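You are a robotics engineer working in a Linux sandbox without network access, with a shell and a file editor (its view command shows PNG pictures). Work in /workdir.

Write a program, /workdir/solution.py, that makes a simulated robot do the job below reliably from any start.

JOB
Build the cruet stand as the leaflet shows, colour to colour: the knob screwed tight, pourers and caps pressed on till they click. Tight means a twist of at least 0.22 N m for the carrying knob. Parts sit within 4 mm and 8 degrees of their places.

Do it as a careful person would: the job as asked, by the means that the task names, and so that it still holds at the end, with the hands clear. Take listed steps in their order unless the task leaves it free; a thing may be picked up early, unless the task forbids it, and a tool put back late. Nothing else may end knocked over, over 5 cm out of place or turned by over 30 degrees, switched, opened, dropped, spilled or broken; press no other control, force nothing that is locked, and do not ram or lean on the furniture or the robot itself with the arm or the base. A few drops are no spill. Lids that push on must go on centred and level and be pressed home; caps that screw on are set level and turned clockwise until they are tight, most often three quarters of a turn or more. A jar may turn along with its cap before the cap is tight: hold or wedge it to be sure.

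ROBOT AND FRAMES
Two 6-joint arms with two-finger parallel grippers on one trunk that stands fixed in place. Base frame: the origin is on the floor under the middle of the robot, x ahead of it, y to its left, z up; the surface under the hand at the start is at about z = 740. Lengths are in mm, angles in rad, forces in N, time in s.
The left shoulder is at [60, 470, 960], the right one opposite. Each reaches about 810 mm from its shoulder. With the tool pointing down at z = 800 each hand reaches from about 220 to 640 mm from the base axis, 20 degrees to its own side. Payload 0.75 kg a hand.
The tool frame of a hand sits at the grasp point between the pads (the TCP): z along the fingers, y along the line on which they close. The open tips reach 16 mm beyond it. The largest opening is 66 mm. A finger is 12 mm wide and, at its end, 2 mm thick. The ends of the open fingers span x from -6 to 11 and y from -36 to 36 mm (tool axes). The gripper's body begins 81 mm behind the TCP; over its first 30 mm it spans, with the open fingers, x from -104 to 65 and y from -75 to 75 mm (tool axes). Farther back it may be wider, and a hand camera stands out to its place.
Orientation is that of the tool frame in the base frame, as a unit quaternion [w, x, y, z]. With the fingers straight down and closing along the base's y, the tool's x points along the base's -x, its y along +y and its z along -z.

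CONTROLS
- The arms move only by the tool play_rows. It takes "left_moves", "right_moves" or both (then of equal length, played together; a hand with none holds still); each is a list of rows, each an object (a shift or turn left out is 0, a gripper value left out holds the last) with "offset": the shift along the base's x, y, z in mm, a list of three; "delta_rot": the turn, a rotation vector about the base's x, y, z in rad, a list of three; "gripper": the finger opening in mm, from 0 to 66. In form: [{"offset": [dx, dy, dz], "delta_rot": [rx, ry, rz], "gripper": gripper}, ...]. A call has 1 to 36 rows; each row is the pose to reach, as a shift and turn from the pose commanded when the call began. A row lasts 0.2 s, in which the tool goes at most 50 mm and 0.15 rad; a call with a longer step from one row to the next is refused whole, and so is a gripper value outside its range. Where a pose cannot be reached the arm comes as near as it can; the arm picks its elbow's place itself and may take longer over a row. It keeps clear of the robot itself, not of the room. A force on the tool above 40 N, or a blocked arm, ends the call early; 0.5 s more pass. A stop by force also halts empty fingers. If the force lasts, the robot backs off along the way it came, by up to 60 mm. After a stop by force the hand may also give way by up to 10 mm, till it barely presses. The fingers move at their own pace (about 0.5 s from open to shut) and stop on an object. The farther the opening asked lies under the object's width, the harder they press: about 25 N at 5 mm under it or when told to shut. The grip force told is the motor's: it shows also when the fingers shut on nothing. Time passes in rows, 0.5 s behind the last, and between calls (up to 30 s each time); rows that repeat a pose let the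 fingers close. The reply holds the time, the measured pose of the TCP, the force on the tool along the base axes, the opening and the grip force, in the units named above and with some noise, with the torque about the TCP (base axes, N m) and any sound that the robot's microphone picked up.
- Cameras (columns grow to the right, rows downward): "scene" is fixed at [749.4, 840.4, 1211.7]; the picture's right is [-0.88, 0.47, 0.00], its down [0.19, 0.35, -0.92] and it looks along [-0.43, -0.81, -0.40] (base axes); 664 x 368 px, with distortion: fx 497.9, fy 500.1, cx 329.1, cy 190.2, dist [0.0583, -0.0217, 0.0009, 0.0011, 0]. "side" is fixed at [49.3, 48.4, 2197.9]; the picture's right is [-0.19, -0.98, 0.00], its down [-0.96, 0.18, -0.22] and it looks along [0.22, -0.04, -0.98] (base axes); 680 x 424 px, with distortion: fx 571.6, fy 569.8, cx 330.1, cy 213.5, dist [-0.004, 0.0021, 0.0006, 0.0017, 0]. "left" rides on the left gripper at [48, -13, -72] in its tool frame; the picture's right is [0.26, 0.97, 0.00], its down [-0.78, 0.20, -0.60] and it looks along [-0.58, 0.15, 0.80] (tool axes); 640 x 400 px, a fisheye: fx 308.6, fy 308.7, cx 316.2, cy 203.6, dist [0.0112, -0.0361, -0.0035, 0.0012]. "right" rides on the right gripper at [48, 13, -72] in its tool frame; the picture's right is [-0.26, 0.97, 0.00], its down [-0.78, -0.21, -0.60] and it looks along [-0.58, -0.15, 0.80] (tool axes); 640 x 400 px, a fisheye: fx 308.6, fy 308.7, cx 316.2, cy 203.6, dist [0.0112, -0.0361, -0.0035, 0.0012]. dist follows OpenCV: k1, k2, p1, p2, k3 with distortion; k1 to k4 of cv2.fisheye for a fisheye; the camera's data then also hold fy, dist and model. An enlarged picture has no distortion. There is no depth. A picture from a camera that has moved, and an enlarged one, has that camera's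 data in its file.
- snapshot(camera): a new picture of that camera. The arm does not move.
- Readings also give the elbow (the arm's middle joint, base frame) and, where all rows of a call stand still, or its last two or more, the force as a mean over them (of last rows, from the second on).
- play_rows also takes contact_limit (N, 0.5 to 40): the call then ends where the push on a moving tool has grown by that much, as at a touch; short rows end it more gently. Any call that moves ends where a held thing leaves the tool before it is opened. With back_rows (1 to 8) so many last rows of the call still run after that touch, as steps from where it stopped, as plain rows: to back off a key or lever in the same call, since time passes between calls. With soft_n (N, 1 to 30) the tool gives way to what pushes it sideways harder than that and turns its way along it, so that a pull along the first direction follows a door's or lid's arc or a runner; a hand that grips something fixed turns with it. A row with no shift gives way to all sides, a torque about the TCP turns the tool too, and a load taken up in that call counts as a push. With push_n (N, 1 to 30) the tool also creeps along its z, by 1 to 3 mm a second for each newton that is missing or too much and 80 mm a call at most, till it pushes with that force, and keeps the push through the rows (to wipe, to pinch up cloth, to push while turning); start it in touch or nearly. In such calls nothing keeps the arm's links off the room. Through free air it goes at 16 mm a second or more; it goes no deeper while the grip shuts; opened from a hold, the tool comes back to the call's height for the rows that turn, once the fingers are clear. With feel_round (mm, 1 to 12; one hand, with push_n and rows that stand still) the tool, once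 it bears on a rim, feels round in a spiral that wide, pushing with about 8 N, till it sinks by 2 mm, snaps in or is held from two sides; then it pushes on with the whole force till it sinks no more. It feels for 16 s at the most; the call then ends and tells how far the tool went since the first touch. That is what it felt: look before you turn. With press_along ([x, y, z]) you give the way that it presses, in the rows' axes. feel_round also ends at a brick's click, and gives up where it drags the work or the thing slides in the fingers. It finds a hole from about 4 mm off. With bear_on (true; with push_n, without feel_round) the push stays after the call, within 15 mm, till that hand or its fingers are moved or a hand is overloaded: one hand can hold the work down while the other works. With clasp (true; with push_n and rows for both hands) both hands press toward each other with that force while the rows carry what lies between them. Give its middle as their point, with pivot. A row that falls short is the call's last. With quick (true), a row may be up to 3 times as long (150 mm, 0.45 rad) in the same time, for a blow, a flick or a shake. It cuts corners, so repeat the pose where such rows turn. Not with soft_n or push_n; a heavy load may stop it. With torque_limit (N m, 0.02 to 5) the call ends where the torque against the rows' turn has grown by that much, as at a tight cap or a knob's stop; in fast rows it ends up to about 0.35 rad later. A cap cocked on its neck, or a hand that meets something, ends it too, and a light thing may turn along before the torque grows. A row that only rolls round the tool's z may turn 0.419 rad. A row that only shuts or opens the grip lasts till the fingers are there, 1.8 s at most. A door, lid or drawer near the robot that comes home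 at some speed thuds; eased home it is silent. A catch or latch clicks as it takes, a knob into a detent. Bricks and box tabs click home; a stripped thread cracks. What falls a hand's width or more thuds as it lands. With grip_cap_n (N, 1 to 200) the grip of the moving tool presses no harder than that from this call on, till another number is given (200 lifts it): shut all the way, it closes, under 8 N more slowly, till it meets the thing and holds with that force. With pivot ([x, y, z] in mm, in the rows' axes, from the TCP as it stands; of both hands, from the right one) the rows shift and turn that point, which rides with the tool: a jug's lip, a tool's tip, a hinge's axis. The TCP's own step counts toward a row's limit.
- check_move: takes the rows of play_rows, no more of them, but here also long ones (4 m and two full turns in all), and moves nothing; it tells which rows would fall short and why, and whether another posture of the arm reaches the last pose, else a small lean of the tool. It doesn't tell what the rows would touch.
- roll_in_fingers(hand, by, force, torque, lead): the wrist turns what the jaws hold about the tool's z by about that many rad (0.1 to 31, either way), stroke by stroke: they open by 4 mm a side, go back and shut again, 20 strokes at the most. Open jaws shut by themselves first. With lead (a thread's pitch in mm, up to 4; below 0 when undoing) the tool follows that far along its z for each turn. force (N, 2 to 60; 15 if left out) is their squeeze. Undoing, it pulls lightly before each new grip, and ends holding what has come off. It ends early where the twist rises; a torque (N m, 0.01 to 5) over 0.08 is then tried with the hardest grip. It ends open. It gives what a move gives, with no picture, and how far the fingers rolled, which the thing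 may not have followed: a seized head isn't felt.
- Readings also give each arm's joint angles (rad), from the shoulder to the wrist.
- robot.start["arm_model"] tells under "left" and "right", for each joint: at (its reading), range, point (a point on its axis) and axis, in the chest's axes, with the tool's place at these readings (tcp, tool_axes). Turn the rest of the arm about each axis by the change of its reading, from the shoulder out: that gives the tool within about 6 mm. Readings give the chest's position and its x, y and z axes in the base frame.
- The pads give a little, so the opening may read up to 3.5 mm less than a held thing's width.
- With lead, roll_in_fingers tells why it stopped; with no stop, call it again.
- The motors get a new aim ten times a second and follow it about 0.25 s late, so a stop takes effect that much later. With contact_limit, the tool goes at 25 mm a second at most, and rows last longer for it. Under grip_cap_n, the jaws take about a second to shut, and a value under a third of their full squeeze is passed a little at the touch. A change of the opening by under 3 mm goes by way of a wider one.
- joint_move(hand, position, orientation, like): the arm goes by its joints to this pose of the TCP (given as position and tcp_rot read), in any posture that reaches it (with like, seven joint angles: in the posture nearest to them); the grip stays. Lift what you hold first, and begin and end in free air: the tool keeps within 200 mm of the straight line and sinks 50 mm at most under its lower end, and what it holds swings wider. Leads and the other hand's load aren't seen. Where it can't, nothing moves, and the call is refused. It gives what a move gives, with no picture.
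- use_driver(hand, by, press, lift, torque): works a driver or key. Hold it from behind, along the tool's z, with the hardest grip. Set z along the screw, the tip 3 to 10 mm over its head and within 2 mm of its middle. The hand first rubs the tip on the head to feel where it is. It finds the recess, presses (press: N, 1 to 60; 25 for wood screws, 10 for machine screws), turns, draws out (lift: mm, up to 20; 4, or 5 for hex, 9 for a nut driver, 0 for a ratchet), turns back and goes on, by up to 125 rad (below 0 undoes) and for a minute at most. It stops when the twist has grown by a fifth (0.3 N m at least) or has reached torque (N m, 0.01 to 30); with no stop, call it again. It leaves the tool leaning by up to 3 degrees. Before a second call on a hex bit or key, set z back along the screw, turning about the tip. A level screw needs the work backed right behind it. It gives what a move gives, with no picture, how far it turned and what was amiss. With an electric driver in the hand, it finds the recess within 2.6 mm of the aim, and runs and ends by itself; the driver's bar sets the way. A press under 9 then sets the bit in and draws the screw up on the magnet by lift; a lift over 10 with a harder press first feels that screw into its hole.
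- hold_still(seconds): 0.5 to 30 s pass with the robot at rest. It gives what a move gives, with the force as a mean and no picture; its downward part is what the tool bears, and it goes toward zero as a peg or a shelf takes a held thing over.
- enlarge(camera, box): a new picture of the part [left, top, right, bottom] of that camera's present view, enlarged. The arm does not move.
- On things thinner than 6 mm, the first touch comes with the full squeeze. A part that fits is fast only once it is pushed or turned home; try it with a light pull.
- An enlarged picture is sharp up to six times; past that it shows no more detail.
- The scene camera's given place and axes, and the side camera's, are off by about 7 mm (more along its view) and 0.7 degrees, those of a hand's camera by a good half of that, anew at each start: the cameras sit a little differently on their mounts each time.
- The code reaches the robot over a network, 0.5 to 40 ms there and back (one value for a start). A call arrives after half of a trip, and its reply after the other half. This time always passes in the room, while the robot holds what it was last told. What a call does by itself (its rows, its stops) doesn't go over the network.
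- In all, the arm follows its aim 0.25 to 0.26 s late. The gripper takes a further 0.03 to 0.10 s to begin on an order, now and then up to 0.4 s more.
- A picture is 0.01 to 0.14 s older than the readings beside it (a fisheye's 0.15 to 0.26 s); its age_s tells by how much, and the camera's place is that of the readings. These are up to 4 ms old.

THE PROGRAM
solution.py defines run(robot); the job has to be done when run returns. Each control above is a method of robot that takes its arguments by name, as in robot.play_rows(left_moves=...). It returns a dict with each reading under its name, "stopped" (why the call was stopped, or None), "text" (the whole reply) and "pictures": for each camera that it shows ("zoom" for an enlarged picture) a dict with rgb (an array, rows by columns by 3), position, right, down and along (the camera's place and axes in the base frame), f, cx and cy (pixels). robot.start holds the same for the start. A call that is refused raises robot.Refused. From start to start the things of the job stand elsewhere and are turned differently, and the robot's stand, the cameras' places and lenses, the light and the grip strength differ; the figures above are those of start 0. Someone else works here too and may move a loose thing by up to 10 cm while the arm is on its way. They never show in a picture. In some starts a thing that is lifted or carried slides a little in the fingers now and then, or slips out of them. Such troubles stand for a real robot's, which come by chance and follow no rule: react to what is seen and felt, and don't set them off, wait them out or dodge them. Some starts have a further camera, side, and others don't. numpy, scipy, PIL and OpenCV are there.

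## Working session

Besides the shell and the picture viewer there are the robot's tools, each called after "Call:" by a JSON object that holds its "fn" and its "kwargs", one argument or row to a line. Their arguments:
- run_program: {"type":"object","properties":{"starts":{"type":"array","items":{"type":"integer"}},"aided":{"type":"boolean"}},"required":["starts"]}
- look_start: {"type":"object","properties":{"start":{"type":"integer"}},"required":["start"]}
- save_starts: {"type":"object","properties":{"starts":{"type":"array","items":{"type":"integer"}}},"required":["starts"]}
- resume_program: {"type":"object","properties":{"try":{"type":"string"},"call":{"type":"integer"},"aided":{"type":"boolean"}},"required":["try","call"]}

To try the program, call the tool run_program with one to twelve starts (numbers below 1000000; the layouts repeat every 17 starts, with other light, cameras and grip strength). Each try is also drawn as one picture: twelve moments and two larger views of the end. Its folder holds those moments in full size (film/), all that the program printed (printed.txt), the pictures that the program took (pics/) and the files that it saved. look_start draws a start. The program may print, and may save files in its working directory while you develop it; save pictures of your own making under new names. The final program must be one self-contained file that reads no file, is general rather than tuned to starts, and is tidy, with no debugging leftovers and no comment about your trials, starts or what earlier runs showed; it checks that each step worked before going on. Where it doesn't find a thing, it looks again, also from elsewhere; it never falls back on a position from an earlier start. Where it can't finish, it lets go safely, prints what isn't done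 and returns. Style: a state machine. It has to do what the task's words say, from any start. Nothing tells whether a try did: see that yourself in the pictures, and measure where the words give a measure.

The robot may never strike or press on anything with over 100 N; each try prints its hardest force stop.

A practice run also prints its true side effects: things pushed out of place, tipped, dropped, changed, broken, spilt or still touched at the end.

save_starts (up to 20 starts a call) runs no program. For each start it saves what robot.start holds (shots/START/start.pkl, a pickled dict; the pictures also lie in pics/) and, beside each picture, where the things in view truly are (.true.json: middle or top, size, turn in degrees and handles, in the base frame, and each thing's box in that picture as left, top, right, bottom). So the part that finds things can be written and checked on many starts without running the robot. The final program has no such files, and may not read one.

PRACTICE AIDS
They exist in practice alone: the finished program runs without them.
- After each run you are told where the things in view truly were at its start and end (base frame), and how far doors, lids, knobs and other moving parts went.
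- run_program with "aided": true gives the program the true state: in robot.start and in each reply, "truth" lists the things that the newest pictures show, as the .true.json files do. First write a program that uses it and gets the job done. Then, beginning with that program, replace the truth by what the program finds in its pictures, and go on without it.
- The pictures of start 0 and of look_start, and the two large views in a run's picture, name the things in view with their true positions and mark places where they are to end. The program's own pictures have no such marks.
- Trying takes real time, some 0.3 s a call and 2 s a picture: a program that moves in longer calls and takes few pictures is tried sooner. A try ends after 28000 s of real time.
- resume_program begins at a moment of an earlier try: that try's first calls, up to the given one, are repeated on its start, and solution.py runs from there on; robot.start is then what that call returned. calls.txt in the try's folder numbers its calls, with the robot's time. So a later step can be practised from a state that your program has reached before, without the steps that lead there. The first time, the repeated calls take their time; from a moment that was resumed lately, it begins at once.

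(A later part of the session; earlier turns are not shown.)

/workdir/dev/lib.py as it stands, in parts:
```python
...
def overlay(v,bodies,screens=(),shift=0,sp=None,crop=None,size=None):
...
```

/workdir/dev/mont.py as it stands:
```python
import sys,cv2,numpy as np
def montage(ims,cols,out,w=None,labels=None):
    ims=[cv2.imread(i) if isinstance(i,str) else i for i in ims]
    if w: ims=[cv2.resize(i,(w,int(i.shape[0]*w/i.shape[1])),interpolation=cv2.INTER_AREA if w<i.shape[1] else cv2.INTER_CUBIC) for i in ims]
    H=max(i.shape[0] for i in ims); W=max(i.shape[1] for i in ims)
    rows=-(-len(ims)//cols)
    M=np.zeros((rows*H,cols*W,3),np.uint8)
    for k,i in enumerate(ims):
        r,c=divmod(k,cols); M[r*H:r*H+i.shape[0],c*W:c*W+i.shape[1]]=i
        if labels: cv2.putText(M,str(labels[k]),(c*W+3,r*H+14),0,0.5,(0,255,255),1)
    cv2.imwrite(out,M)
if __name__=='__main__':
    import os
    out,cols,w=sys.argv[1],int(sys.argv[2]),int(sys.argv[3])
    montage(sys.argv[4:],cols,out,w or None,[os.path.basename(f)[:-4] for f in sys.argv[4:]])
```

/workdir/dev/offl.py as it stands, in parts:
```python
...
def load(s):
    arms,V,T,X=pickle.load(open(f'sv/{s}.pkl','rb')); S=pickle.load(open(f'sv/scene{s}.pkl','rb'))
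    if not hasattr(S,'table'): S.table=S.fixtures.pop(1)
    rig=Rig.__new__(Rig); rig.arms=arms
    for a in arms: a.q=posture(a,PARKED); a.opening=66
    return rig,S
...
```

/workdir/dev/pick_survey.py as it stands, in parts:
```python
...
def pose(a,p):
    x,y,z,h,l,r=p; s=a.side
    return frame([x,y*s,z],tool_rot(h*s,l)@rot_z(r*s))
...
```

```bash
cd /workdir; cat src/g_plan.py
```

```text
# --------------------------------------------------------------------------- planning

# Where a part may be gripped: the height along its axis and its width there, the best first.
GRIPS = {"cruet": [(64, 48), (112, 24)], "column": [(93, 20), (60, 20)], "guard": [(11, 21), (15, 21)],
         "collar": [(9, 26)], "washer": [(2, 24), (7, 24)], "knob": [(56, 34)],
         "pourer": [(23, 27)], "cap": [(11.5, 14)]}
LEANS = np.radians(np.r_[-150:0:15, 0:30:10, 30:85:6, 90:151:10])
SPINS = np.radians(np.arange(0, 360, 10))
QUARTERS = np.arange(4) * np.pi / 2
SWEEP_STEP = 0.07
KNOB_HEAD, KNOB_FOOT = 58, 15  # the heights above its place at which the knob is turned
AWKWARD = 5.0  # the cost beyond which putting a part down in between is considered
FLOOR_GAP, PASSING_GAP = 1.3, 22.0
PICK_OPENING, RELEASE_OPENING, STROKE_OPENING = 11, 7, 16  # beyond the part's width


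@dataclass(eq=False)
class Step:
    """A part and its place on another; it is guided for the last `entry` mm of its way down."""

    part: Part
    base: Body
    spot: np.ndarray
    entry: float
    begun: bool = False  # the part is on its place
    fastened: bool = False  # it has clicked or is tight
    done: bool = False

    @property
    def goal(self):
        return self.base.pose @ self.spot

    @property
    def most_drop(self):
        """How far the part may be left to slide down the rod by itself."""
        slides = self.entry and self.part.kind in ("column", "guard", "collar", "washer")
        return min(self.entry - 7, 40) if slides else 2


def leaflet_steps(scene):
    part, stand = scene.part, scene.stand
    on_rod = {"column": DECK_Z, "guard": 121, "collar": 137, "washer": 149, "knob": 151}
    return [*[Step(part("cruet", c), stand, frame((*SEAT_SPOTS[c], SEAT_Z)), 12) for c in COLOURS],
            *[Step(part(kind), stand, frame(z * UP), ROD_TOP - z) for kind, z in on_rod.items()],
            *[Step(part("pourer", c), part("cruet", c), frame(109 * UP), 16) for c in COLOURS],
            *[Step(part("cap", c), part("pourer", c), frame(44 * UP), 12) for c in COLOURS]]


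@dataclass
class Stance:
    """A pose of a hand, and how awkward it is."""

    cost: float = np.inf
    arm: Arm = None
    tool: np.ndarray = None
    width: float = 0.0
    lift: float = 0.0  # by which the hand stays above the proper hold

    def __lt__(self, other):
        return self.cost < other.cost

    def __bool__(self):
        return bool(np.isfinite(self.cost))


@lru_cache(maxsize=None)
def holds_of(arm, kind):
    """Stances in a part's own frame that grip it and keep the rest of the hand off it."""
    part, holds = Part(kind, COLOURS[0], frame()), []
    spins = np.radians(np.arange(0, 90, 7.5)) if kind == "guard" else [0]
    for (rank, (height, width)), lean, spin in itertools.product(enumerate(GRIPS[kind]), LEANS, spins):
        rot = tool_rot(spin, lean)
        tool = frame(height * UP - rot @ PAD, rot)
        if part.gap(apply(tool, hand_skin(arm.side, width + 4)), 2) > 0.9:
            holds.append(Stance(0.6 * rank + 0.3 * abs(lean - 0.8), arm, tool, width))
    return holds


def resting_turns(kind, may_lie):
    """The ways in which a part may be turned when it is put down."""
    rots = [rot_z(yaw) for yaw in (QUARTERS / 4 if kind == "guard" else [0])]
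    if may_lie and kind not in ("guard", "washer", "collar"):
        tilt = 1.2 if kind == "pourer" else np.pi / 2
        rots += [rot_z(yaw) @ rot_y(tilt) for yaw in np.radians([90, 135, 180, 225, 270])]
    return rots


def strain_cost(q):
    """Grows as the elbow or the wrist comes near to being straight."""
    return 0.12 / (q[2] - 0.38) + 0.06 / (q[4] - 0.15) + 0.05 * (abs(q[3]) + abs(q[5]))


class Planner:
    """Chooses poses and ways for the hands that keep clear of the scene."""

    def __init__(self, rig, scene):
        self.rig, self.scene = rig, scene
        self.last_sight = UP
        self.shunned = []  # lines of sight after which something went wrong

    def shun_last_choices(self):
        self.shunned.append(self.last_sight)

    def space(self, without=(), extra=(), floors=True):
        """The free space; what the hands hold is left out."""
        scene, held = self.scene, [arm.held for arm in self.rig.arms]
        fittings = [Body(tray.pieces[1:], tray.pose) for tray in scene.trays]
        return Space([*scene.others(*without, *held), *scene.fixtures, *fittings, *extra,
                      *(scene.floors if floors else ())])

    def limbs(self, arm, q, opening=None):
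        """An arm's hand and forearm in a posture, as bodies."""
        elbow, wrist, _, tool = arm.chain(q)
        return [Body(finger_blocks(round(opening or arm.opening)) + palm_blocks(arm.side), tool),
                Body([FOREARM_BLOCK], frame(wrist, rot_between(UP, elbow - wrist)))]

    def other_limbs(self, arm):
        """The other arm, with what it holds."""
        other = self.rig.other(arm)
        return self.limbs(other, other.q) + ([other.held] if other.held else [])

    def skin(self, arm, q, opening):
        """Points on the hand and the forearm."""
        elbow, wrist, _, tool = arm.chain(q)
        return np.vstack([apply(tool, hand_skin(arm.side, round(min(opening, OPEN)))),
                          wrist + FOREARM_SKIN @ rot_between(UP, elbow - wrist).T])

    def stance(self, hold, part, play, space, rise, most_lift, lift_cost):
        """The best side from which to hold a part so; the hand may be lifted for room, and must be able to rise."""
        best, floors, arm, opening = Stance(), Space(self.scene.floors), hold.arm, hold.width + play
        tools = [part.pose @ frame(rot=rot_z(spin)) @ hold.tool
                 for spin in (QUARTERS if part.kind == "guard" else SPINS)]
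        reachable = [(q, tool) for tool in tools if (q := arm.ik(tool)) is not None]
        for q, tool in sorted(reachable, key=lambda entry: strain_cost(entry[0])):
            above = arm.ik(shifted(tool, rise * UP))
            if above is None:
                continue
            cost = max(strain_cost(q), strain_cost(above))
            if cost + 0.5 > best.cost:
                continue
            points = self.skin(arm, q, opening)
            low = points[points[:, 2] < TABLE_Z + 12]
            lifts = [lift for lift in np.r_[0:5.1:0.5, 8:41:4] if lift <= max(most_lift, 0)]
            lifts = list(itertools.dropwhile(
                lambda lift: len(low) and floors.gap(low + lift * UP, 2) < FLOOR_GAP, lifts))
            for lift in lifts[:1] + [lift for lift in lifts[1:] if lift % 4 == 0 and most_lift > 5]:
                gap = space.gap(points + lift * UP, 10)
                total = cost + lift * lift_cost + 5 / gap if gap > 1.2 else np.inf
                if total < best.cost and all(space.gap(points + (lift + z) * UP, 2) > 1.2 for z in (12, 25, 45)):
                    best = Stance(total, arm, shifted(tool, lift * UP), hold.width, lift)
                if cost + lift * lift_cost + 0.5 > best.cost:
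                    break
        return best

    def picking(self, part, pose, hold, space):
        """The stance that picks a part up; only steep fingers get a firm hold of one that lies flat."""
        stance = self.stance(hold, part.at(pose), PICK_OPENING, space, 45, 5, 0.08)
        if stance and self.scene.lies_flat(part.at(pose)):
            stance.cost += 5 * angle_between(stance.tool[:3, 2], -UP) ** 3
        return stance

    def placing(self, step, hold, space):
        """The stance that puts a part on; it costs more if a tilt in the fingers could not be made up for."""
        stance = self.stance(hold, step.part.at(step.goal), RELEASE_OPENING, space, step.entry + 26,
                             step.most_drop, 0.02)
        for tilt in (-0.15, 0.15) if stance else ():
            stance.cost += 0.4 * (hold.arm.ik(shifted(stance.tool, step.entry * UP) @ frame(rot=rot_y(tilt))) is None)
        return stance

    def rated_holds(self, part, rate, arms=None):
        """The holds for which rate(hold) finds a stance, with its cost added, the best first."""
        holds = [replace(hold, cost=hold.cost + rate(hold).cost)
                 for arm in arms or self.rig.arms for hold in holds_of(arm, part.kind)]
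        return sorted(filter(None, holds))

    def best_hold(self, part, pose, holds, space):
        """The hold that costs least, together with picking the part up from this pose."""
        best = Stance()
        for hold in itertools.takewhile(lambda hold: hold.cost + 0.7 < best.cost, holds):
            best = min(best, replace(hold, cost=hold.cost + self.picking(part, pose, hold, space).cost))
        return best

    def resting_poses(self, part, rots):
        """Poses, turned like these, in which the part could be put down on roomy, level spots."""
        scene, space = self.scene, self.space([part], floors=False)
        spots = np.array(list(itertools.product(np.arange(scene.near_edge + 45, 600, 25),
                                                np.arange(-450, 451, 25), [0.0])))
        spots[:, 2] = scene.ground(spots)
        for rot in rots:
            skin = part.skin[::4] @ rot.T
            origin = -np.r_[skin.mean(0)[:2], (part.skin @ rot[2]).min()]
            sole = (skin + origin)[skin[:, 2] + origin[2] < 3]
            sole = (sole[:, None] + ring(14, 0, 6)).reshape(-1, 3)
            room = np.array([space.gap(skin + origin + spot, 44) - 0.01 * norm(abs(spot[:2]) - [420, 150])
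                             if (scene.ground(sole + spot) == spot[2]).all() and np.isfinite(spot[2]) else 0
                             for spot in spots])
            for _ in range(8 if len(rots) == 1 else 4):
                spot = spots[room.argmax()]
                if room.max() > 12:
                    yield frame(spot + origin, rot)
                room[norm(spots - spot) < 90] = 0

    def transfer(self, step, in_the_way):
        """How to pick the part up, and the move to make: the step itself, or one that leads to it."""
        part, space, later = step.part, self.space([step.part]), self.space([step.part], in_the_way)
        if in_the_way:
            wanted, hold = self.rated_holds(part, lambda hold: Stance(0)), Stance()
        else:
            wanted = self.rated_holds(part, lambda hold: self.placing(step, hold, space))
            hold = self.best_hold(part, part.pose, wanted, space)
        if hold.cost > AWKWARD:
            pickable = self.rated_holds(part, lambda hold: self.picking(part, part.pose, hold, space))
            for pose in self.resting_poses(part, resting_turns(part.kind, part.axis[2] < 0.7)):
                first = self.best_hold(part, pose, pickable, later)
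                if first:
                    first.cost += min(self.best_hold(part, pose, wanted, later).cost, 20 + norm(pose[:2, 3]))
                    if first < hold:
                        hold, step = first, Step(part, self.scene.table, pose, 0)
        if not hold:
            raise Setback(f"no hand can take hold of the {part}")
        return self.picking(part, part.pose, hold, space), step

    def putting_down(self, part, hold):
        """The stance and the move by which a held part is put on the table: upright, lying, or as it hangs."""
        space = self.space()
        hanging = [tool_rot(-0.6 * hold.arm.side, lean) @ hold.tool[:3, :3].T for lean in (0.1, 0.6)]
        for rots in (resting_turns(part.kind, False), resting_turns(part.kind, True), hanging):
            options = [(self.picking(part, pose, hold, space), Step(part, self.scene.table, pose, 0))
                       for pose in self.resting_poses(part, rots)]
            if any(stance for stance, _ in options):
                return min(options, key=lambda option: option[0].cost)
        raise Blocked(f"there is no room to put the {part} down")

    def pressing(self, step, arms=None):
        """A stance that grips a part on its place."""
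        space = self.space([step.part])
        for hold in self.rated_holds(step.part, lambda hold: self.placing(step, hold, space), arms):
            return self.placing(step, hold, space)
        raise Blocked(f"no hand can get at the {step.part}")

    def sweep(self, stance, axis, space):
        """Joint angles that swing a stance clockwise round an upright axis, as far either way as there is room."""
        def postures(angles):
            for angle in angles:
                q = stance.arm.ik(turned(stance.tool, rot_z(angle), axis))
                if q is None or space.gap(self.skin(stance.arm, q, stance.width + STROKE_OPENING), 8) < 8:
                    return
                yield q

        angles = np.arange(0.5, 30) * SWEEP_STEP
        return [*postures(angles)][::-1], [*postures(-angles)]

    def on_knob(self, arm, axis, height, lean):
        """A stance with the pads so high above the knob's place, and the wrist straight in plan."""
        rot = tool_rot(np.arctan2(*(axis - arm.shoulder)[1::-1]), lean)
        return Stance(0, arm, frame(axis + height * UP - rot @ PAD, rot), GRIPS["knob"][0][1])

    def screwing(self, step, arms=None):
        """The stance on the knob's head that allows the longest strokes."""
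        best, space, axis = Stance(), self.space([step.part]), step.goal[:3, 3]
        for arm, lean in itertools.product(arms or self.rig.arms, np.radians(np.arange(30, 73, 6))):
            stance = self.on_knob(arm, axis, KNOB_HEAD, lean)
            length = sum(map(len, self.sweep(stance, axis, space)))
            if length > 4:
                best = min(best, replace(stance, cost=8 * lean - length))
        if not best:
            raise Blocked("no hand has room to turn the knob")
        return best

    def twisting(self, step):
        """Short strokes for a hand on the knob's foot and one on its head; for that one alone if room is lacking."""
        def strokes(arm, height, leans):
            for lean, swing in itertools.product(np.radians(leans), np.arange(-1.2, 1.3, 0.3)):
                stance = self.on_knob(arm, axis, height, lean)
                stroke = [arm.ik(turned(stance.tool, rot_z(swing - k * SWEEP_STEP), axis)) for k in range(-2, 3)]
                if all(q is not None for q in stroke):
                    shaft, points = self.shaft(arm, stroke[0], (30, 60, 90)), self.skin(arm, stroke[2], opening)
                    if len(shaft) == 4 and space.gap(points, 10) == 10:
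                        yield max(map(strain_cost, stroke + shaft)), arm, stroke

        opening = GRIPS["knob"][0][1] + STROKE_OPENING
        space, axis = self.space([step.part]), step.goal[:3, 3]
        feet, heads = [[stroke for arm in self.rig.arms for stroke in strokes(arm, height, leans)]
                       for height, leans in ((KNOB_FOOT, (52, 60, 70)), (KNOB_HEAD, (36, 48, 60)))]
        if not heads:
            raise Blocked("no hand has room to twist the knob")
        pairs = [(foot, head) for foot in feet for head in heads if foot[1] is not head[1]]
        for (_, lower, low), (_, upper, high) in sorted(pairs, key=lambda pair: pair[0][0] + pair[1][0]):
            (hand, forearm), points = self.limbs(lower, low[2], opening), self.skin(upper, high[2], opening)
            if hand.gap(points) > 12 and min(forearm.gap(points), Body(hand.pieces[2:], hand.pose).gap(points)) > 30:
                return {lower: low, upper: high}
        return dict([min(heads, key=lambda head: head[0])[1:]])

    def next_step(self, steps, passes):
        """The step to take up, after passing over so many that are equally due.

        A part that could not be reached once the cruets stand comes first, with what will be in its way.
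        """
        stand, built = self.scene.stand, {}
        for step in steps:
            built[step.part] = step.part.at(built.get(step.base, stand).pose @ step.spot)
        waiting = [step for step in steps if not step.done]
        for step in waiting if waiting[0].part.kind == "cruet" else ():
            part, before = step.part, list(built.values())[:steps.index(step)]
            if part.kind != "cruet" and part.pose is not None and norm(part.middle - stand.foot) < 200:
                holds = self.rated_holds(part, lambda hold: Stance(0))
                if self.best_hold(part, part.pose, holds, self.space([part], before)).cost > AWKWARD and not passes:
                    return step, before
        kind = waiting[0].part.kind
        shoulder = self.rig.arms[kind != "cruet"].shoulder
        due = sorted((step for step in waiting if step.part.kind == kind),
                     key=lambda step: -norm(step.goal[:3, 3] - shoulder))
        return due[int(passes) % len(due)], []

    def viewpoint(self, arm, focus, probes, distances, merit, extra=(), lane=()):
        """A pose from which the hand's camera sees the probes; merit(sight) rates its direction.

        The pose leaves the other arm room to go through the postures of the lane.
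        """
        options, mount = [], arm.mount
        for heading, lean, distance in itertools.product(SPINS[::2], (0.15, 0.45, 0.75, 0.95), distances):
            rot = tool_rot(heading, lean)
            sight = rot @ mount[:3, :3] @ unit(np.array([0, -0.27, 1]))
            tool = frame(focus - distance * sight - rot @ mount[:3, 3], rot)
            q = arm.ik(tool)
            if q is not None:
                worth = merit(sight) * np.sqrt(distances[0] / distance)
                worth /= 1 + 0.5 * strain_cost(q) + 0.12 * norm(q - arm.q)
                worth *= np.prod([min(1, 0.3 + 1.5 * norm(sight - other)) for other in self.shunned])
                options.append((worth, q, tool))
        best, space = Stance(), self.space(extra=extra)
        room = Space(space.bodies + [body for q in lane for body in self.limbs(self.rig.other(arm), q)])
        target = Body([Lathe(tube(0, 20, -20, 20), None)], frame(focus))
        for worth, q, tool in sorted(options, key=lambda option: -option[0]):
            if -worth > best.cost:
                break
            if room.gap(self.skin(arm, q, OPEN), 30) == 30:
                eye, seen = apply(tool, mount[:3, 3]), np.ones(len(probes), bool)
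                for body in space.bodies:
                    if body.may_hide(target, eye) and body.gap(probes, 1) == 1:
                        seen &= ~body.hides(probes, eye)
                best = min(best, Stance(-worth * (0.05 + seen.mean() ** 2) / 1.05, arm, tool))
        if not best:
            raise Blocked(f"the {arm.name} hand finds no place to look from")
        self.last_sight = unit(focus - apply(best.tool, mount[:3, 3]))
        return best

    def crowded(self, arm, goal):
        """Whether the other arm is near to this one's way."""
        def bones(arm, q):
            elbow, wrist, _, tool = arm.chain(q)
            return np.vstack([np.linspace(elbow, wrist, 4), np.linspace(wrist, tool[:3, 3], 4)])

        other = self.rig.other(arm)
        own = np.vstack([bones(arm, q) for q in np.linspace(arm.q, goal, 4)[1:]])
        return norm(own[:, None] - bones(other, other.q)).min() < 190

    def shaft(self, arm, q, rises):
        """Joint angles straight above these, as far as the arm gets."""
        steps = (arm.ik(shifted(arm.fk(q), rise * UP), lenient=True) for rise in rises)
        return [q, *itertools.takewhile(lambda step: step is not None, steps)]

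    def crossing(self, arm, begin, end):
        """Joint angles from one posture to another; a held part stays level where the wrist allows it."""
        length = norm(arm.fk(begin)[:3, 3] - arm.fk(end)[:3, 3]) + 100 * norm(begin - end)
        direct = np.linspace(begin, end, 2 + int(length / 20))
        if not arm.held:
            return direct
        first, turn = arm.fk(begin)[:3, :3], pose_change(arm.fk(begin), arm.fk(end))[1]
        level = []
        for share, q in zip(np.linspace(0, 1, len(direct)), direct):
            rot = rot_of(share * turn) @ first
            level.append(arm.ik(frame(arm.chain(q)[1] + HAND_LENGTH * rot[:, 2], rot), lenient=True))
        level = np.array([begin, *(q for q in level if q is not None), end])
        level[:, 4] = np.maximum(level[:, 4], min(0.5, max(begin[4], end[4])))
        level = np.vstack([begin, level[2:-2], end])
        steps = norm(np.diff(level, axis=0))
        if steps.sum() > 1.6 * norm(end - begin) + 0.3:
            return direct
        return np.vstack([np.linspace(a, b, 2 + int(step / 0.15))[1:] for a, b, step in zip(level, level[1:], steps)])

    def route(self, arm, goal, opening, limbs):
        """Legs of joint angles to a goal: up, across and down, as low as leaves room beside the other arm's limbs."""
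        def shaft(q):
            straight = self.shaft(arm, q, range(20, 400, 20))
            raised = (straight[-1] - [0, 0.035 * k, 0, 0, 0, 0] for k in range(1, 20 - len(straight)))
            return straight + [step for step in raised if step[1] > 0]

        def gap(q, space):
            points = self.skin(arm, q, opening)
            if arm.held:
                points = np.vstack([points, apply(arm.fk(q) @ arm.grip, arm.held.skin[::3])])
            return space.gap(points, PASSING_GAP)

        space, overhead = self.space(extra=limbs), Space([*limbs, self.scene.leaflet])
        shafts = [[q, *itertools.takewhile(lambda q: gap(q, overhead) > 12, shaft(q)[1:])] for q in (arm.q, goal)]
        heights = np.array([arm.tool[2, 3], arm.fk(goal)[2, 3]])
        best, best_gap = None, 5.0
        for z in np.arange(heights.min(), 1160, 20):
            up, down = [own[:1 + max(0, round((z - height) / 20))] for own, height in zip(shafts, heights)]
            across = self.crossing(arm, up[-1], down[-1])
            least = PASSING_GAP
            for q in [across[-1], *across]:
                least = min(least, gap(q, space))
                if least <= best_gap:
                    break
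            else:
                best, best_gap = [up, across, down[::-1]], least
                if least == PASSING_GAP:
                    break
        if best is None:
            raise Blocked(f"no free way for the {arm.name} arm")
        return best
```

```bash
cd /workdir; cat src/b_shapes.py src/b_zparts.py
```

```text
# --------------------------------------------------------------------------- solids

FAR = 45.0  # distances beyond this do not matter
CREASE = 0.35  # weight of an inner edge, beside 1 for an outline


class Lathe:
    """A turned solid. Its profile of (radius, height) runs out along the foot, up and back in."""

    GRID = 0.5

    def __init__(self, profile, colour, at=(0, 0), weight=1.0):
        self.colour, self.weight = colour, weight
        self.at = np.r_[at, 0.0]
        self.starts = np.array(profile, float)
        self.steps = np.roll(self.starts, -1, 0) - self.starts
        self.normals = unit(self.steps[:, ::-1] * [1, -1])
        (_, foot), (radius, top) = self.starts.min(0), self.starts.max(0)
        self.low, self.high = self.at + [-radius, -radius, foot], self.at + [radius, radius, top]
        self.real = self.starts[:, 0] + self.steps[:, 0] / 2 > 0
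        self.convex = dot(np.roll(self.normals, 1, 0), self.steps) < 0
        faces = np.c_[self.starts, self.steps, self.normals, dot(self.normals, self.starts)]
        self.faces = faces[self.real].T[..., None]

    @cached_property
    def depth_table(self):
        corners = (self.starts + [FAR, FAR - self.low[2]]) / self.GRID
        inside = np.zeros((corners.max(0)[::-1] + FAR / self.GRID).astype(int), np.uint8)
        cv2.fillPoly(inside, [np.round(corners).astype(np.int32)], 1)
        table = ndimage.distance_transform_edt(1 - inside) - ndimage.distance_transform_edt(inside)
        return table[:, int(FAR / self.GRID):] * self.GRID

    def distance(self, points):
        table = self.depth_table
        column = np.hypot(points[:, 0] - self.at[0], points[:, 1] - self.at[1]) / self.GRID + 0.5
        row = (points[:, 2] - self.low[2] + FAR) / self.GRID + 0.5
        return table[np.clip(row.astype(int), 0, len(table) - 1),
                     np.minimum(column.astype(int), table.shape[1] - 1)]

    def hides(self, points, eye):
        """Which of the points have this solid between them and the eye."""
        (x, y, z), (dx, dy, dz) = (points - self.at).T, unit(eye - points).T
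        r0, z0, dr, dh, out, up, level = self.faces
        level = level - up * z
        a = out**2 * (dx * dx + dy * dy) - (up * dz) ** 2 + 1e-12
        b = out**2 * (dx * x + dy * y) + level * up * dz
        root = np.sqrt(np.maximum(b * b - a * (out**2 * (x * x + y * y) - level**2), 0))
        t = np.array([-b - root, -b + root]) / a
        r, h = np.sqrt((x + t * dx) ** 2 + (y + t * dy) ** 2) - r0, z + t * dz - z0
        share = (r * dr + h * dh) / (dr * dr + dh * dh)
        on_face = (abs(r * out + h * up) < 1e-3) & (abs(share - 0.5) <= 0.5)
        return (on_face & (t > 0.8) & (t < norm(eye - points))).any((0, 1))

    @lru_cache(maxsize=None)
    def rim_points(self, spacing):
        """Points along the rims: their corner of the profile, spoke, place and outward way."""
        counts = np.where(self.starts[:, 0] > 0, 8 + 2 * np.pi * self.starts[:, 0] // spacing, 0)
        k = np.repeat(np.arange(len(counts)), counts.astype(int))
        spokes = np.vstack([ring(1, 0, int(n)) for n in counts if n])
        way = self.normals[k - 1] + self.normals[k]
        return (k, spokes, self.at + spokes * self.starts[k, :1] + UP * self.starts[k, 1:],
                spokes * way[:, :1] + UP * way[:, 1:])

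    def edges(self, eye, spacing):
        """Points of the rims and limbs that face the eye: place, tangent, outward way, weight."""
        k, spokes, points, ways = self.rim_points(2 ** (round(2 * np.log2(spacing)) / 2))
        eye = eye - self.at
        out, up = self.normals.T
        level, sight = dot(self.normals, self.starts) - up * eye[2], spokes @ eye
        before, after = sight * out[k - 1] > level[k - 1], sight * out[k] > level[k]
        weights = np.where(before & after, CREASE, (before | after) & self.convex[k])
        reach = level / (out * norm(eye[:2]) + 1e-12)
        counts = (norm(self.steps) / spacing + 0.5).astype(int) * (self.real & (abs(reach) < 1))
        i = np.repeat(np.arange(len(counts)), 2 * counts)
        number = np.arange(len(i)) - 2 * (np.cumsum(counts) - counts)[i]
        spots = self.starts[i] + self.steps[i] * ((number // 2 + 0.5) / counts[i])[:, None]
        turn = np.arctan2(eye[1], eye[0]) + np.arccos(reach[i]) * (number % 2 * 2 - 1)
        limbs, keep = np.array([np.cos(turn), np.sin(turn), 0 * turn]).T, weights > 0
        return (np.concatenate([points[keep], self.at + limbs * spots[:, :1] + UP * spots[:, 1:]]),
                cross(UP, np.concatenate([spokes[keep], limbs])),
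                np.concatenate([ways[keep], limbs * out[i, None] + UP * up[i, None]]),
                np.concatenate([weights[keep], np.ones(len(i))]))

    def skin(self, spacing):
        spots = [start + step * t for start, step in zip(self.starts, self.steps)
                 for t in np.arange(0, 1, spacing / norm(step))]
        return self.at + np.vstack([ring(r, z, 1 + int(2 * np.pi * r / spacing)) for r, z in spots])


class Block:
    """A convex solid, given by its corners."""

    def __init__(self, corners, colour=None, weight=1.0):
        self.colour, self.weight = colour, weight
        self.corners = np.array(corners, float)
        self.low, self.high = self.corners.min(0), self.corners.max(0)
        self.hull = ConvexHull(self.corners)
        self.planes = np.unique(self.hull.equations.round(6), axis=0)

    @classmethod
    def box(cls, xs, ys, zs, colour=None, weight=1.0):
        return cls(list(itertools.product(xs, ys, zs)), colour, weight)

    def distance(self, points):
        return (points @ self.planes[:, :3].T + self.planes[:, 3]).max(1)

    def hides(self, points, eye):
        here = points @ self.planes[:, :3].T + self.planes[:, 3]
        rise = (eye - points) @ self.planes[:, :3].T + 1e-9
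        enter = np.where(rise < 0, -here / rise, 0).max(1).clip(0)
        leave = np.where(rise > 0, -here / rise, 1).min(1).clip(None, 1)
        return (leave - enter) * norm(eye - points) > 0.5

    @lru_cache(maxsize=None)
    def rim_points(self, spacing):
        """Points along the sharp edges: place, tangent and the planes of the two faces."""
        faces, rows = self.hull.equations, []
        for i, neighbours in enumerate(self.hull.neighbors):
            for corner, j in enumerate(neighbours):
                if i < j and faces[i, :3] @ faces[j, :3] < 0.5:
                    a, b = self.corners[np.delete(self.hull.simplices[i], corner)]
                    n = 1 + int(norm(b - a) / spacing)
                    rows += [np.r_[a + (b - a) * (k + 0.5) / n, unit(b - a), faces[i], faces[j]]
                             for k in range(n)]
        return np.hsplit(np.array(rows), [3, 6, 10])

    def edges(self, eye, spacing):
        points, tangents, one, two = self.rim_points(2 ** (round(2 * np.log2(spacing)) / 2))
        facing = sum(face[:, :3] @ eye + face[:, 3] > 0 for face in (one, two))
        keep = facing > 0
        return points[keep], tangents[keep], (one + two)[keep, :3], np.where(facing[keep] > 1, CREASE, 1)

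    def skin(self, spacing):
        points = [self.corners]
        for face in self.corners[self.hull.simplices]:
            n = 1 + int(2 * norm(face - np.roll(face, 1, 0)).max() / spacing)
            i, j = np.triu_indices(n + 1)
            points.append(np.c_[i, j - i, n - j] @ face / n)
        points = np.vstack(points)
        keep = np.unique(np.floor(points / spacing), axis=0, return_index=True)[1]
        return np.vstack([self.corners, points[keep]])


@dataclass(eq=False)
class Body:
    """Solids that move as one."""

    pieces: list
    pose: np.ndarray = None
    match: float = 0.0  # the share of its edges that the last fit found
    view_matches: np.ndarray = None

    @cached_property
    def bounds(self):
        return (np.min([p.low for p in self.pieces], 0), np.max([p.high for p in self.pieces], 0))

    @cached_property
    def radius(self):
        return norm(self.bounds[1] - self.bounds[0]) / 2

    @cached_property
    def skin(self):
        return np.vstack([piece.skin(5.0) for piece in self.pieces])

    @property
    def height(self):
        return self.bounds[1][2]

    @property
    def foot(self):
        return self.pose[:3, 3]

    @property
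    def axis(self):
        return self.pose[:3, 2]

    @property
    def middle(self):
        return apply(self.pose, (self.bounds[0] + self.bounds[1]) / 2)

    def gap(self, points, limit=FAR):
        """The distance of the nearest of these points, or the limit if that is less."""
        local = (points - self.foot) @ self.pose[:3, :3]
        local = local[((local > self.bounds[0] - limit) & (local < self.bounds[1] + limit)).all(1)]
        if not len(local):
            return limit
        return min(limit, *(piece.distance(local).min() for piece in self.pieces))

    def hides(self, points, eye):
        hidden = np.zeros(len(points), bool)
        points, eye = (points - self.foot) @ self.pose[:3, :3], (eye - self.foot) @ self.pose[:3, :3]
        sight = unit(points - eye)
        for piece in self.pieces:
            if piece.colour != "glass":
                toward, size = (piece.low + piece.high) / 2 - eye, piece.high - piece.low
                near = toward @ toward - (sight @ toward) ** 2 < size @ size / 4
                if near.any():
                    hidden[near] |= piece.hides(points[near], eye)
        return hidden

    def may_hide(self, other, eye):
        own, aim = self.middle - eye, other.middle - eye
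        share = min(1.0, max(0.0, own @ aim / (aim @ aim)))
        return norm(own - share * aim) < self.radius + share * other.radius


class Space:
    """The free space between some bodies."""

    def __init__(self, bodies):
        self.bodies = bodies
        boxes = np.array([apply(b.pose, list(itertools.product(*zip(*b.bounds)))) for b in bodies])
        self.low, self.high = boxes.min(1), boxes.max(1)

    def gap(self, points, limit):
        near = ((self.low < points.max(0) + limit) & (self.high > points.min(0) - limit)).all(1)
        return min([limit] + [body.gap(points, limit) for body in itertools.compress(self.bodies, near)])


# Sections of a finger: z, least and most x, and its two faces measured from the pad.
FINGER = [(15.5, -2.5, 9, 0, 2), (0, -7, 12, 1, 9), (-30, -19.5, 19.5, 3, 23),
          (-52, -27, 28.5, 4.5, 27.5), (-75, -23, 23, 5, 31)]
FOREARM_SKIN = np.vstack([ring(32, z, 10) for z in range(50, 301, 25)])
FOREARM_BLOCK = Block(np.vstack([ring(42, z, 8) for z in (0, 330)]))


@lru_cache(maxsize=None)
def finger_blocks(opening):
    return [Block([(x, side * (opening / 2 + y), z) for z, *row in FINGER
                   for x in row[:2] for y in row[2:]]) for side in (-1, 1)]


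@lru_cache(maxsize=None)
def palm_blocks(side):
    """The rail, the motor, the bracket, the wrist and, last, the camera."""
    bracket = [(-104, -96), (-116, -119), (-75, -139), (-38, -136), (-38, -120)]
    return [Block.box((-30, 26), (-77, 77), (-100, -73)),
            Block.box((-42, 20), (-28, 28), (-137, -85)),
            Block([(x, y, z) for x, z in bracket for y in (-28, 28)]),
            Block(np.vstack([ring(42, -137, 8), ring(42, -228, 8)])),
            Block.box((26, 65), (-25 * side, -2 * side), (-93, -69))]


@lru_cache(maxsize=None)
def hand_skin(side, opening):
    tips = [block.skin(3.0) for block in finger_blocks(0)]
    fingers = np.vstack([np.vstack([tip[tip[:, 2] > -12], block.skin(6.0)]) + [0, s * opening / 2, 0]
                         for s, tip, block in zip((-1, 1), tips, finger_blocks(0))])
    palm = [block.skin(11.0) for block in palm_blocks(side)]
    return np.vstack([fingers] + [points + 3 * unit(points - points.mean(0)) for points in palm])


def hand_body(arm, tool, opening):
    """The hand as something that blocks a view."""
    return Body(finger_blocks(round(opening)) + palm_blocks(arm.side)[:-1], tool)


# --------------------------------------------------------------------------- the parts

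COLOURS = ("green", "yellow", "red", "blue")  # the seats, counter-clockwise from the stand's x
LIQUIDS = {"green": "olive", "yellow": "yellow", "red": "red", "blue": "yellow"}
SEAT_SPOTS = dict(zip(COLOURS, [(60, 0), (0, 60), (-60, 0), (0, -60)]))
DECK_Z, SEAT_Z, NECK_TOP, ROD_TOP = 18.0, 18.3, 143.3, 166.0
TRAY_HEIGHT = 8.0


def tube(inner, outer, foot, top):
    return [(inner, foot), (outer, foot), (outer, top), (inner, top)]


@lru_cache(maxsize=None)
def pieces_of(kind, colour=None):
    """The solids of a part. Its origin is the middle of its foot, its axis z."""
    if kind == "stand":
        deck = [(0, 0), (94.9, 0), (94.9, 16), (93.3, DECK_Z), (0, DECK_Z)]
        rod = [(0, DECK_Z), (3.9, DECK_Z), (3.9, ROD_TOP - 1.2), (2.9, ROD_TOP), (0, ROD_TOP)]
        seat = [(0, DECK_Z), (28.3, DECK_Z), (28.3, 30), (26.3, 30), (25.1, 28.3), (25.1, SEAT_Z),
                (0, SEAT_Z)]
        return [Lathe(deck, "slate"), Lathe(rod, "steel"),
                *[Lathe(seat, name, spot) for name, spot in SEAT_SPOTS.items()]]
    if kind == "cruet":
        glass = [(0, 0), (22, 0), (23.9, 2), (23.9, 82), (11.9, 102), (11.9, 125), (8.5, 125),
                 (8.5, 102), (0, 102)]
        return [Lathe(glass, "glass", weight=0.7), Lathe(tube(0, 21, 5.4, 69), None, weight=0.05),
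                Lathe(tube(23.9, 24.1, 19, 69), colour), Lathe(tube(0, 20.9, 62, 79.4), LIQUIDS[colour])]
    if kind == "guard":
        spoke = Block.box((9, 42), (-4.5, 4.5), (0, 3.2))
        return [Lathe(tube(4.8, 10.4, 0, 16), "steel"),
                *[Lathe(tube(13.6, 18.9, 0, 4), "steel", spot) for spot in SEAT_SPOTS.values()],
                *[Block(spoke.corners @ rot_z(k * np.pi / 2), "steel") for k in range(4)]]
    if kind == "pourer":
        plug = [(0, 0), (6.6, 0), (8.2, 2), (8.2, 16), (13.4, 16), (13.4, 27), (12, 29), (0, 29)]
        spout = [(0, 29), (3.4, 29), (3.4, 54.5), (2.4, 56), (0, 56)]
        return [Lathe(plug, colour), Lathe(spout, "steel")]
    if kind == "knob":
        return [Lathe([(0, 0), (10.9, 0), (10.9, 22), (7.9, 26), (7.9, 40), (16.9, 47.5),
                       (16.9, 64), (12.9, 68), (0, 68)], "walnut")]
    if kind == "cap":
        return [Lathe([(3.7, 0), (6.9, 0), (6.9, 17), (6.2, 18), (0, 18), (0, 12), (3.7, 12)], colour)]
    if kind == "tray":
        cups = [Lathe(tube(0, 11, 8, 24), None, (-55, y), 0.3) for y in (-90, -30, 30, 90)]
        pegs = [Lathe(tube(0, 3.5, 8, 15), None, (-115, y), 0.3) for y in (-90, -30, 30, 90)]
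        posts = [Lathe(tube(0, 3.5, 8, 18), None, (-105, y), 0.3) for y in (0, -70)]
        return [Block.box((-150, 150), (-130, 130), (0, TRAY_HEIGHT)),
                *(cups + pegs if colour == "grey" else posts)]
    if kind == "washer":
        return [Lathe(tube(4.5, 11.85, 0, 2), "yellow")]
    return [Lathe(tube(4.9, 9.9, 0, 103) if kind == "column" else tube(5.1, 12.9, 0, 12), "beech")]


class Part(Body):
    """A thing on the table, as the program believes it to be."""

    def __init__(self, kind, colour=None, pose=None):
        super().__init__(pieces_of(kind, colour), pose)
        self.kind, self.colour = kind, colour

    def __str__(self):
        return f"{self.colour} {self.kind}" if self.colour else self.kind

    def at(self, pose):
        return Part(self.kind, self.colour, pose)
```

```bash
cd /workdir; cat dev/devrun.py; cat src/c_zfit.py; sed -n 1,60p src/c_view.py
```

```text
"""solution.py for development: runs src/ with logging, checkpoints and resume."""
import os; os.environ['OMP_NUM_THREADS']=os.environ['OPENBLAS_NUM_THREADS']='1'
import sys; sys.path.insert(0,'/workdir/dev')
import lib, traceback, json
from lib import *
np.set_printoptions(precision=1)
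class Counter:
    def __init__(s,robot,n): s.r=robot; s.n=n; s.start=robot.start; s.Refused=robot.Refused; s.clock=robot.start.get('clock',0)
    def __getattr__(s,name):
        def f(**k):
            s.n+=1; t=time.time(); r=getattr(s.r,name)(**k); DEV.spent[name]=DEV.spent.get(name,0)+np.array([1,time.time()-t]); s.clock=r.get('clock',s.clock); s.last=name
            if r.get('truth'): DEV.truth.update({t['name']:t for t in r['truth']})
            odd=[l for l in r['text'].split('\n') if l and not l.startswith(('left','right','chest','clock','stops so far'))]
            if name!='enlarge' and (odd or r['stopped']): DEV.log('!!',name,odd)
            return r
        return f
class DEV:
    truth={}; k=0; cfg={}; spent={}; moves=[]; asked=None
    def motion(arm,rows): DEV.moves.append(dict(n=DEV.c.n,t=DEV.c.clock,arm=arm.name,aim=arm.aim.copy(),q=arm.q.copy(),way=arm.way.copy(),held=arm.held and arm.held.kind,asked=DEV.asked,rows=rows,state=DEV.now,f=DEV.job.rig.reply[arm.name+'_force'],m=DEV.job.rig.reply[arm.name+'_moment'])); DEV.asked=None
    def log(*a): print(f'{DEV.c.n:4d} {DEV.c.clock:6.1f}',*[round(float(x),2) if isinstance(x,(float,np.floating)) else x for x in a],file=DEV.out,flush=True)
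    def desc(st):
        if not st: return 'NONE'
        z=st.tool[:3,2]; return f"{st.arm.name[0]}{st.cost:.1f} l{np.degrees(np.arccos(-z[2]))*(1 if st.tool[2,0]<0 else -1):.0f} h{np.degrees(np.arctan2(z[1],z[0])):.0f} w{st.width:.0f}"
    def state(job):
        DEV.now=job.state.name; DEV.job=job; pickle.dump((job.rig.arms,DEV.moves),open('moves.pkl','wb')) if DEV.now in('CHOOSE','RECOVER') else 0
        DEV.log('==',job.state.name,getattr(job,'part',''),f'real {time.time()-DEV.t0:.0f}')
        if job.state.name in ('CHOOSE','CARRY','ALIGN','PRESS','SCREW','SEARCH','REACH','INSPECT','RECOVER'):
            r,job.rig.robot=job.rig.robot,None
            os.makedirs('ck',exist_ok=True); pickle.dump(job,open(f'ck/{DEV.c.n}.pkl','wb')); job.rig.robot=r
        if job.state.name=='CHOOSE' and DEV.cfg.get('only'): job.steps=[st for st in job.steps if eval(DEV.cfg['only'],dict(k=st.part.kind,c=st.part.colour))]
        if DEV.cfg.get('stop') and eval(DEV.cfg['stop'],dict(job=job,s=job.state.name,n=DEV.c.n,done=sum(s.done for s in getattr(job,'steps',[])))): raise KeyboardInterrupt
    def survey(job,views,points):
        DEV.log('calib',calibrate.dbg,' '.join(f'{p.kind[:3]}{p.match:.2f}' if p.pose is not None else f'NO {p}' for p in job.scene.parts))
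        pickle.dump((job.rig.arms,views,dict(DEV.truth),points),open(f'survey{DEV.c.n}.pkl','wb'))
    def look(tag,views,bodies,screens,shifts,before):
        tag=tag or ('measure' if DEV.now in('ALIGN','INSERT') else DEV.now.lower())
        os.makedirs('look',exist_ok=True); sh=np.zeros((len(views),3)) if shifts is None else shifts
        DEV.log(tag,*[f'| {b} m{b.match:.2f}{"".join(f"/{x:.2f}" for x in b.view_matches) if len(views)>1 else ""} d{b.middle-b.at(p).middle} t{np.degrees(angle_between(b.axis,UP)):.1f}' for b,p in zip(bodies,before)],'' if shifts is None else f'| link {shifts[-1]-shifts[0]}')
        cv2.imwrite(f'look/{DEV.c.n:04d}_{tag}.jpg',np.hstack([overlay(v,bodies,screens,s) for v,s in zip(views,sh)]),[cv2.IMWRITE_JPEG_QUALITY,88])
        pickle.dump((views,bodies,before,screens,sh),open(f'look/{DEV.c.n:04d}_{tag}.pkl','wb'))
lib.DEV=DEV
def run(robot):
    cfg=json.load(open('/workdir/dev/cfg.json')); DEV.cfg=cfg=dict(cfg,**cfg.get(os.getcwd().split('start')[-1],{})); DEV.out=open('log.txt','w'); DEV.t0=time.time()
    if robot.start.get('clock',1)>0:
        job=pickle.load(open(f"/workdir/runs/{cfg['try']}/ck/{cfg['call']}.pkl",'rb')); job.rig.robot=DEV.c=Counter(robot,cfg['call'])
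        q=[a.q for a in job.rig.arms]; job.rig.call('hold_still',seconds=.5); DEV.log('resumed',[norm(a.q-x) for a,x in zip(job.rig.arms,q)])
    else: DEV.c=Counter(robot,0); job=Job(DEV.c)
    try:
        if cfg.get('exec'): exec(open(cfg['exec']).read(),dict(globals(),job=job,rig=job.rig))
        job.run()
    except KeyboardInterrupt: DEV.log('STOP')
    except Exception: DEV.log('CRASH',traceback.format_exc())
    DEV.log('END real',time.time()-DEV.t0,'cpu',time.process_time(),DEV.spent)
# --------------------------------------------------------------------------- fitting shapes

SEARCH = 12  # samples on either side of an edge


def visible_edges(body, view, spacing, screens):
    """The body's edge points that show in a view: place, way across, weight and piece."""
    rot = body.pose[:3, :3]
    found = [piece.edges((view.eye - body.foot) @ rot, spacing) for piece in body.pieces]
    piece = np.repeat(np.arange(len(found)), [len(rows[0]) for rows in found])
    points, tangents, ways, weights = map(np.concatenate, zip(*found))
    points = apply(body.pose, points)
    pixels, depth = view.project(points)
    keep = (depth > 20) & (abs(pixels - len(view.rgb) / 2) < len(view.rgb) / 2 - 5).all(1)
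    for screen in screens:
        if screen.may_hide(body, view.eye):
            keep[keep] = ~screen.hides(points[keep], view.eye)
    across = cross(points[keep] - view.eye, tangents[keep] @ rot.T)
    across *= np.where(dot(across, ways[keep] @ rot.T) < 0, -1, 1)[:, None]
    return points[keep], unit(across @ view.pose[:3, :2]), weights[keep], piece[keep]


class EdgeSearch:
    """The edges found in a picture on short lines across a body's expected edges."""

    def __init__(self, body, view, reach, screens):
        self.body, self.view = body, view
        per_mm = view.f / max(norm(body.middle - view.eye), 60)
        self.step = max(reach * per_mm / SEARCH, 0.5 * view.blur)
        spacing = max(4 * self.step / per_mm, body.radius / 25)
        points, self.across, self.weight, piece = visible_edges(body, view, spacing, screens)
        self.local = apply(inverse(body.pose), points)
        self.pixels = view.project(points)[0]
        if not len(points):
            return
        lines = self.pixels[:, None] + self.across[:, None] * (
            np.arange(-SEARCH - 3, SEARCH + 4)[:, None] * self.step)
        along = self.across[:, None, ::-1] * [1.5 * self.step, -1.5 * self.step]
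        rgb = sum(view.sample(lines + k * along, self.step) for k in (-1, 0, 1)) / 3
        slope = norm((rgb[:, 3:-1] - rgb[:, 1:-3]) / np.sqrt(rgb[:, 2:-2].mean(2, keepdims=True) + 40))
        before, here, after = slope[:, :-2], slope[:, 1:-1], slope[:, 2:]
        bend = np.maximum(2 * here - before - after, 1e-6)
        self.offsets = np.arange(-SEARCH, SEARCH + 1) + ((after - before) / bend / 2).clip(-1, 1)
        self.strength = ((here > before) & (here >= after)) * here**2 / (here**2 + 0.6**2)
        self.strength *= np.sqrt(here / (here.max(1, keepdims=True) + 1e-6))
        facing = unit(view.eye - body.middle) @ body.axis
        for k, solid in enumerate(body.pieces):
            own = piece == k
            if solid.colour in TINTS and own.any():
                like = likeness(rgb[own] * view.arm.gain, solid.colour)[0]
                inside, outside = like[:, :-6], like[:, 6:]
                beyond_end = abs(self.local[own, 2] - (solid.high if facing > 0 else solid.low)[2]) > 3
                pale = np.where(beyond_end & (abs(facing) > 0.88), 0.85, 0.1)[:, None]  # a grazed side loses its colour
                self.strength[own] *= pale + (1 - pale) * np.where(
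                    self.weight[own, None] < 1, np.maximum(inside, outside), inside * (1 - 0.5 * outside))
            self.weight[own] *= solid.weight

    def match(self, shift, width):
        """For a camera shifted so: each line's miss in steps, its support, and its derivatives."""
        points = apply(self.body.pose, self.local)
        pixels, depth = self.view.project(points - shift)
        miss = self.offsets - (dot(pixels - self.pixels, self.across) / self.step)[:, None]
        share = self.strength * np.exp(-0.5 * (miss / width) ** 2)
        total = share.sum(1)
        slant = dot(self.view.centre - pixels, self.across)
        by_shift = np.column_stack([self.across * self.view.f, slant]) @ self.view.pose[:3, :3].T
        by_shift /= (depth * self.step)[:, None]
        self.support = self.weight * total / (total + 0.1)
        self.quality = self.weight * np.minimum(1, 2 * total)
        return (share * miss).sum(1) / (total + 1e-9), by_shift, points


def fit(spreads, views, screens=(), reach=4.0, looseness=0.5):
    """Move bodies onto their edges in the views.

    spreads gives, for each body, how far its shift and turn may be off (base axes); each camera
    may be off by looseness. Sets the bodies' matches and returns the cameras' shifts.
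    """
    bodies = list(spreads)
    prior = np.r_[np.concatenate(list(spreads.values())), np.full(3 * len(views), looseness)] ** -2.0
    moved = np.zeros(len(prior))
    shifts = moved[6 * len(bodies):].reshape(-1, 3)
    for span in [r for r in (reach, reach / 2, reach / 4) if r > 2] + [1.5]:
        searches = [EdgeSearch(body, view, span, [*bodies, *screens, *view.hands])
                    for body in bodies for view in views]
        searches = [search for search in searches if len(search.local)]
        for width in (6, 4.5, 3, 3, 2, 2) if span > 2 else (3, 2, 1.5, 1.5, 1.5, 1.5):
            normal, pull = np.diag(prior), -prior * moved
            for search in searches:
                b, v = bodies.index(search.body), views.index(search.view)
                miss, by_shift, points = search.match(shifts[v], width)
                rows = np.hstack([by_shift, cross(points - search.body.middle, by_shift), -by_shift])
                index = np.append(6 * b + np.arange(6), 6 * len(bodies) + 3 * v + np.arange(3))
                weighted = rows.T * search.support / width**2
                normal[index[:, None], index] += weighted @ rows
                pull[index] += weighted @ miss
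            step = np.linalg.solve(normal, pull)
            moved += step
            for body, own in zip(bodies, step[:6 * len(bodies)].reshape(-1, 6)):
                body.pose = shifted(turned(body.pose, rot_of(own[3:]), body.middle), own[:3])
    for body in bodies:
        found, expected = np.zeros((2, len(views)))
        for search in searches:
            if search.body is body:
                v = views.index(search.view)
                found[v], expected[v] = search.quality.sum(), search.weight.sum()
        body.match, body.view_matches = found.sum() / (expected.sum() + 5), found / (expected + 5)
    fit.dbg = searches, np.linalg.inv(normal)  # DEV
    return shifts


def improve(part, poses, adjust, enough=1.0, margin=0.01):
    """Let adjust() fit the part from each of these poses too, and keep what matches best."""
    best = part.match, part.view_matches, part.pose
    for part.pose in poses:
        if best[0] < enough:
            adjust()
            if part.match > best[0] + margin:
                best = part.match, part.view_matches, part.pose
    part.match, part.view_matches, part.pose = best


# --------------------------------------------------------------------------- pictures


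TABLE_COLOUR = np.array([180.0, 152.0, 116.0])
# Ranges of log(red / green), log(green / blue) and log brightness.
TINTS = {"red": [(0.5, 9), (-0.2, 0.45), (0, 9)],
         "green": [(-9, -0.13), (0.25, 9), (0, 9)],
         "yellow": [(0.1, 0.36), (0.58, 9), (0, 9)],
         "blue": [(-9, -0.13), (-9, -0.15), (0, 9)],
         "olive": [(-0.13, 0.09), (0.45, 9), (0, 9)],
         "beech": [(0.23, 0.46), (0.27, 0.64), (4.3, 9)],
         "walnut": [(0.18, 0.48), (0.06, 0.43), (3.4, 4.8)],
         "slate": [(-0.13, 0.13), (-0.15, 0.2), (3.5, 4.7)]}


def likeness(rgb, *colours):
    """From 0 to 1, how much the pixels look like each of these colours."""
    red, green, blue = np.log(np.moveaxis(rgb, -1, 0) + 12, dtype=np.float32, order="C")
    traits = red - green, green - blue, np.maximum(np.maximum(red, green), blue)
    return [np.minimum.reduce([np.minimum(trait - low, high - trait) / soft + 0.5 for trait, (low, high), soft
                               in zip(traits, TINTS[colour], (0.08, 0.15, 0.3))]).clip(0, 1)
            for colour in colours]


class View:
    """An enlarged (pinhole) picture of a hand camera."""

    other_hand = ()

    def __init__(self, arm, picture):
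        self.arm = arm
        self.rgb = np.ascontiguousarray(picture["rgb"])
        self.f = picture["f"]
        self.centre = np.array([picture["cx"], picture["cy"]]) - 0.5
        self.told_pose = camera_pose(picture)
        self.q = arm.q.copy()
        self.opening = arm.opening
        self.relocate()

    def relocate(self):
        """Work out the camera's true pose by the arm's present calibration."""
        arm = self.arm
        correction = arm.fk(self.q) @ inverse(arm.told.fk(self.q))
        self.pose = correction @ self.told_pose @ arm.mount_error
        self.eye = self.pose[:3, 3]
        self.tool = self.pose @ inverse(arm.mount)
        self.__dict__.pop("clear_mask", None)

    def project(self, points):
        """Pixels and depths of base-frame points."""
        local = (points - self.eye) @ self.pose[:3, :3]
        depth = np.maximum(local[..., 2], 1e-3)
        return local[..., :2] * (self.f / depth)[..., None] + self.centre, depth

    @cached_property
    def clear_mask(self):
        """The pixels that the camera's own fingers leave free."""
        mask = np.ones(self.rgb.shape[:2], np.uint8)
        for finger in finger_blocks(round(self.opening)):
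            pixels = self.project(apply(self.tool, finger.corners[finger.corners[:, 2] > -60]))[0]
```

```bash
cd /workdir/dev; export OMP_NUM_THREADS=1 OPENBLAS_NUM_THREADS=1; sed -n 1,60p lib.py | grep -n "def " ; ls ../runs/027_start277/ck | sort -n | awk '$1>740 && $1<1150' | tr '\n' ' '; cat > t20.py <<'E'
import lib; from lib import *
R='../runs/027_start277/'
job=pickle.load(open(R+'ck/846.pkl','rb'))
T=[]
for t in job.scene.trays: print(t, t.foot, t.match, np.degrees(np.arctan2(t.pose[1,0],t.pose[0,0])))
for n in ('0846_look','0849_reach','0981_look','1029_reach'):
    views,bodies,before,screens,sh=pickle.load(open(R+f'look/{n}.pkl','rb'))
    T.append(cv2.resize(overlay(views[-1],bodies+job.scene.trays,[],sh[-1]),(500,500)))
cv2.imwrite('a.png',np.hstack(T))
E
python t20.py; grep -i -E "tray" ../runs/027_start277/*.txt | cut -c1-250| head
```

```text
6:def look_pose(arm,eye,at,roll=0):
11:def true_part(t):
13:def overlay(v,bodies,screens=(),shift=0,sp=None,crop=None,size=None):
23:def _slim(drop):
26:def _part(kind,colour,d):
grey tray [ 469.96 -291.62  739.24] 0.835295577555223 -0.7958297796975996
white tray [477.52 238.32 738.6 ] 0.8650355012138365 -0.6123690571209623
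```

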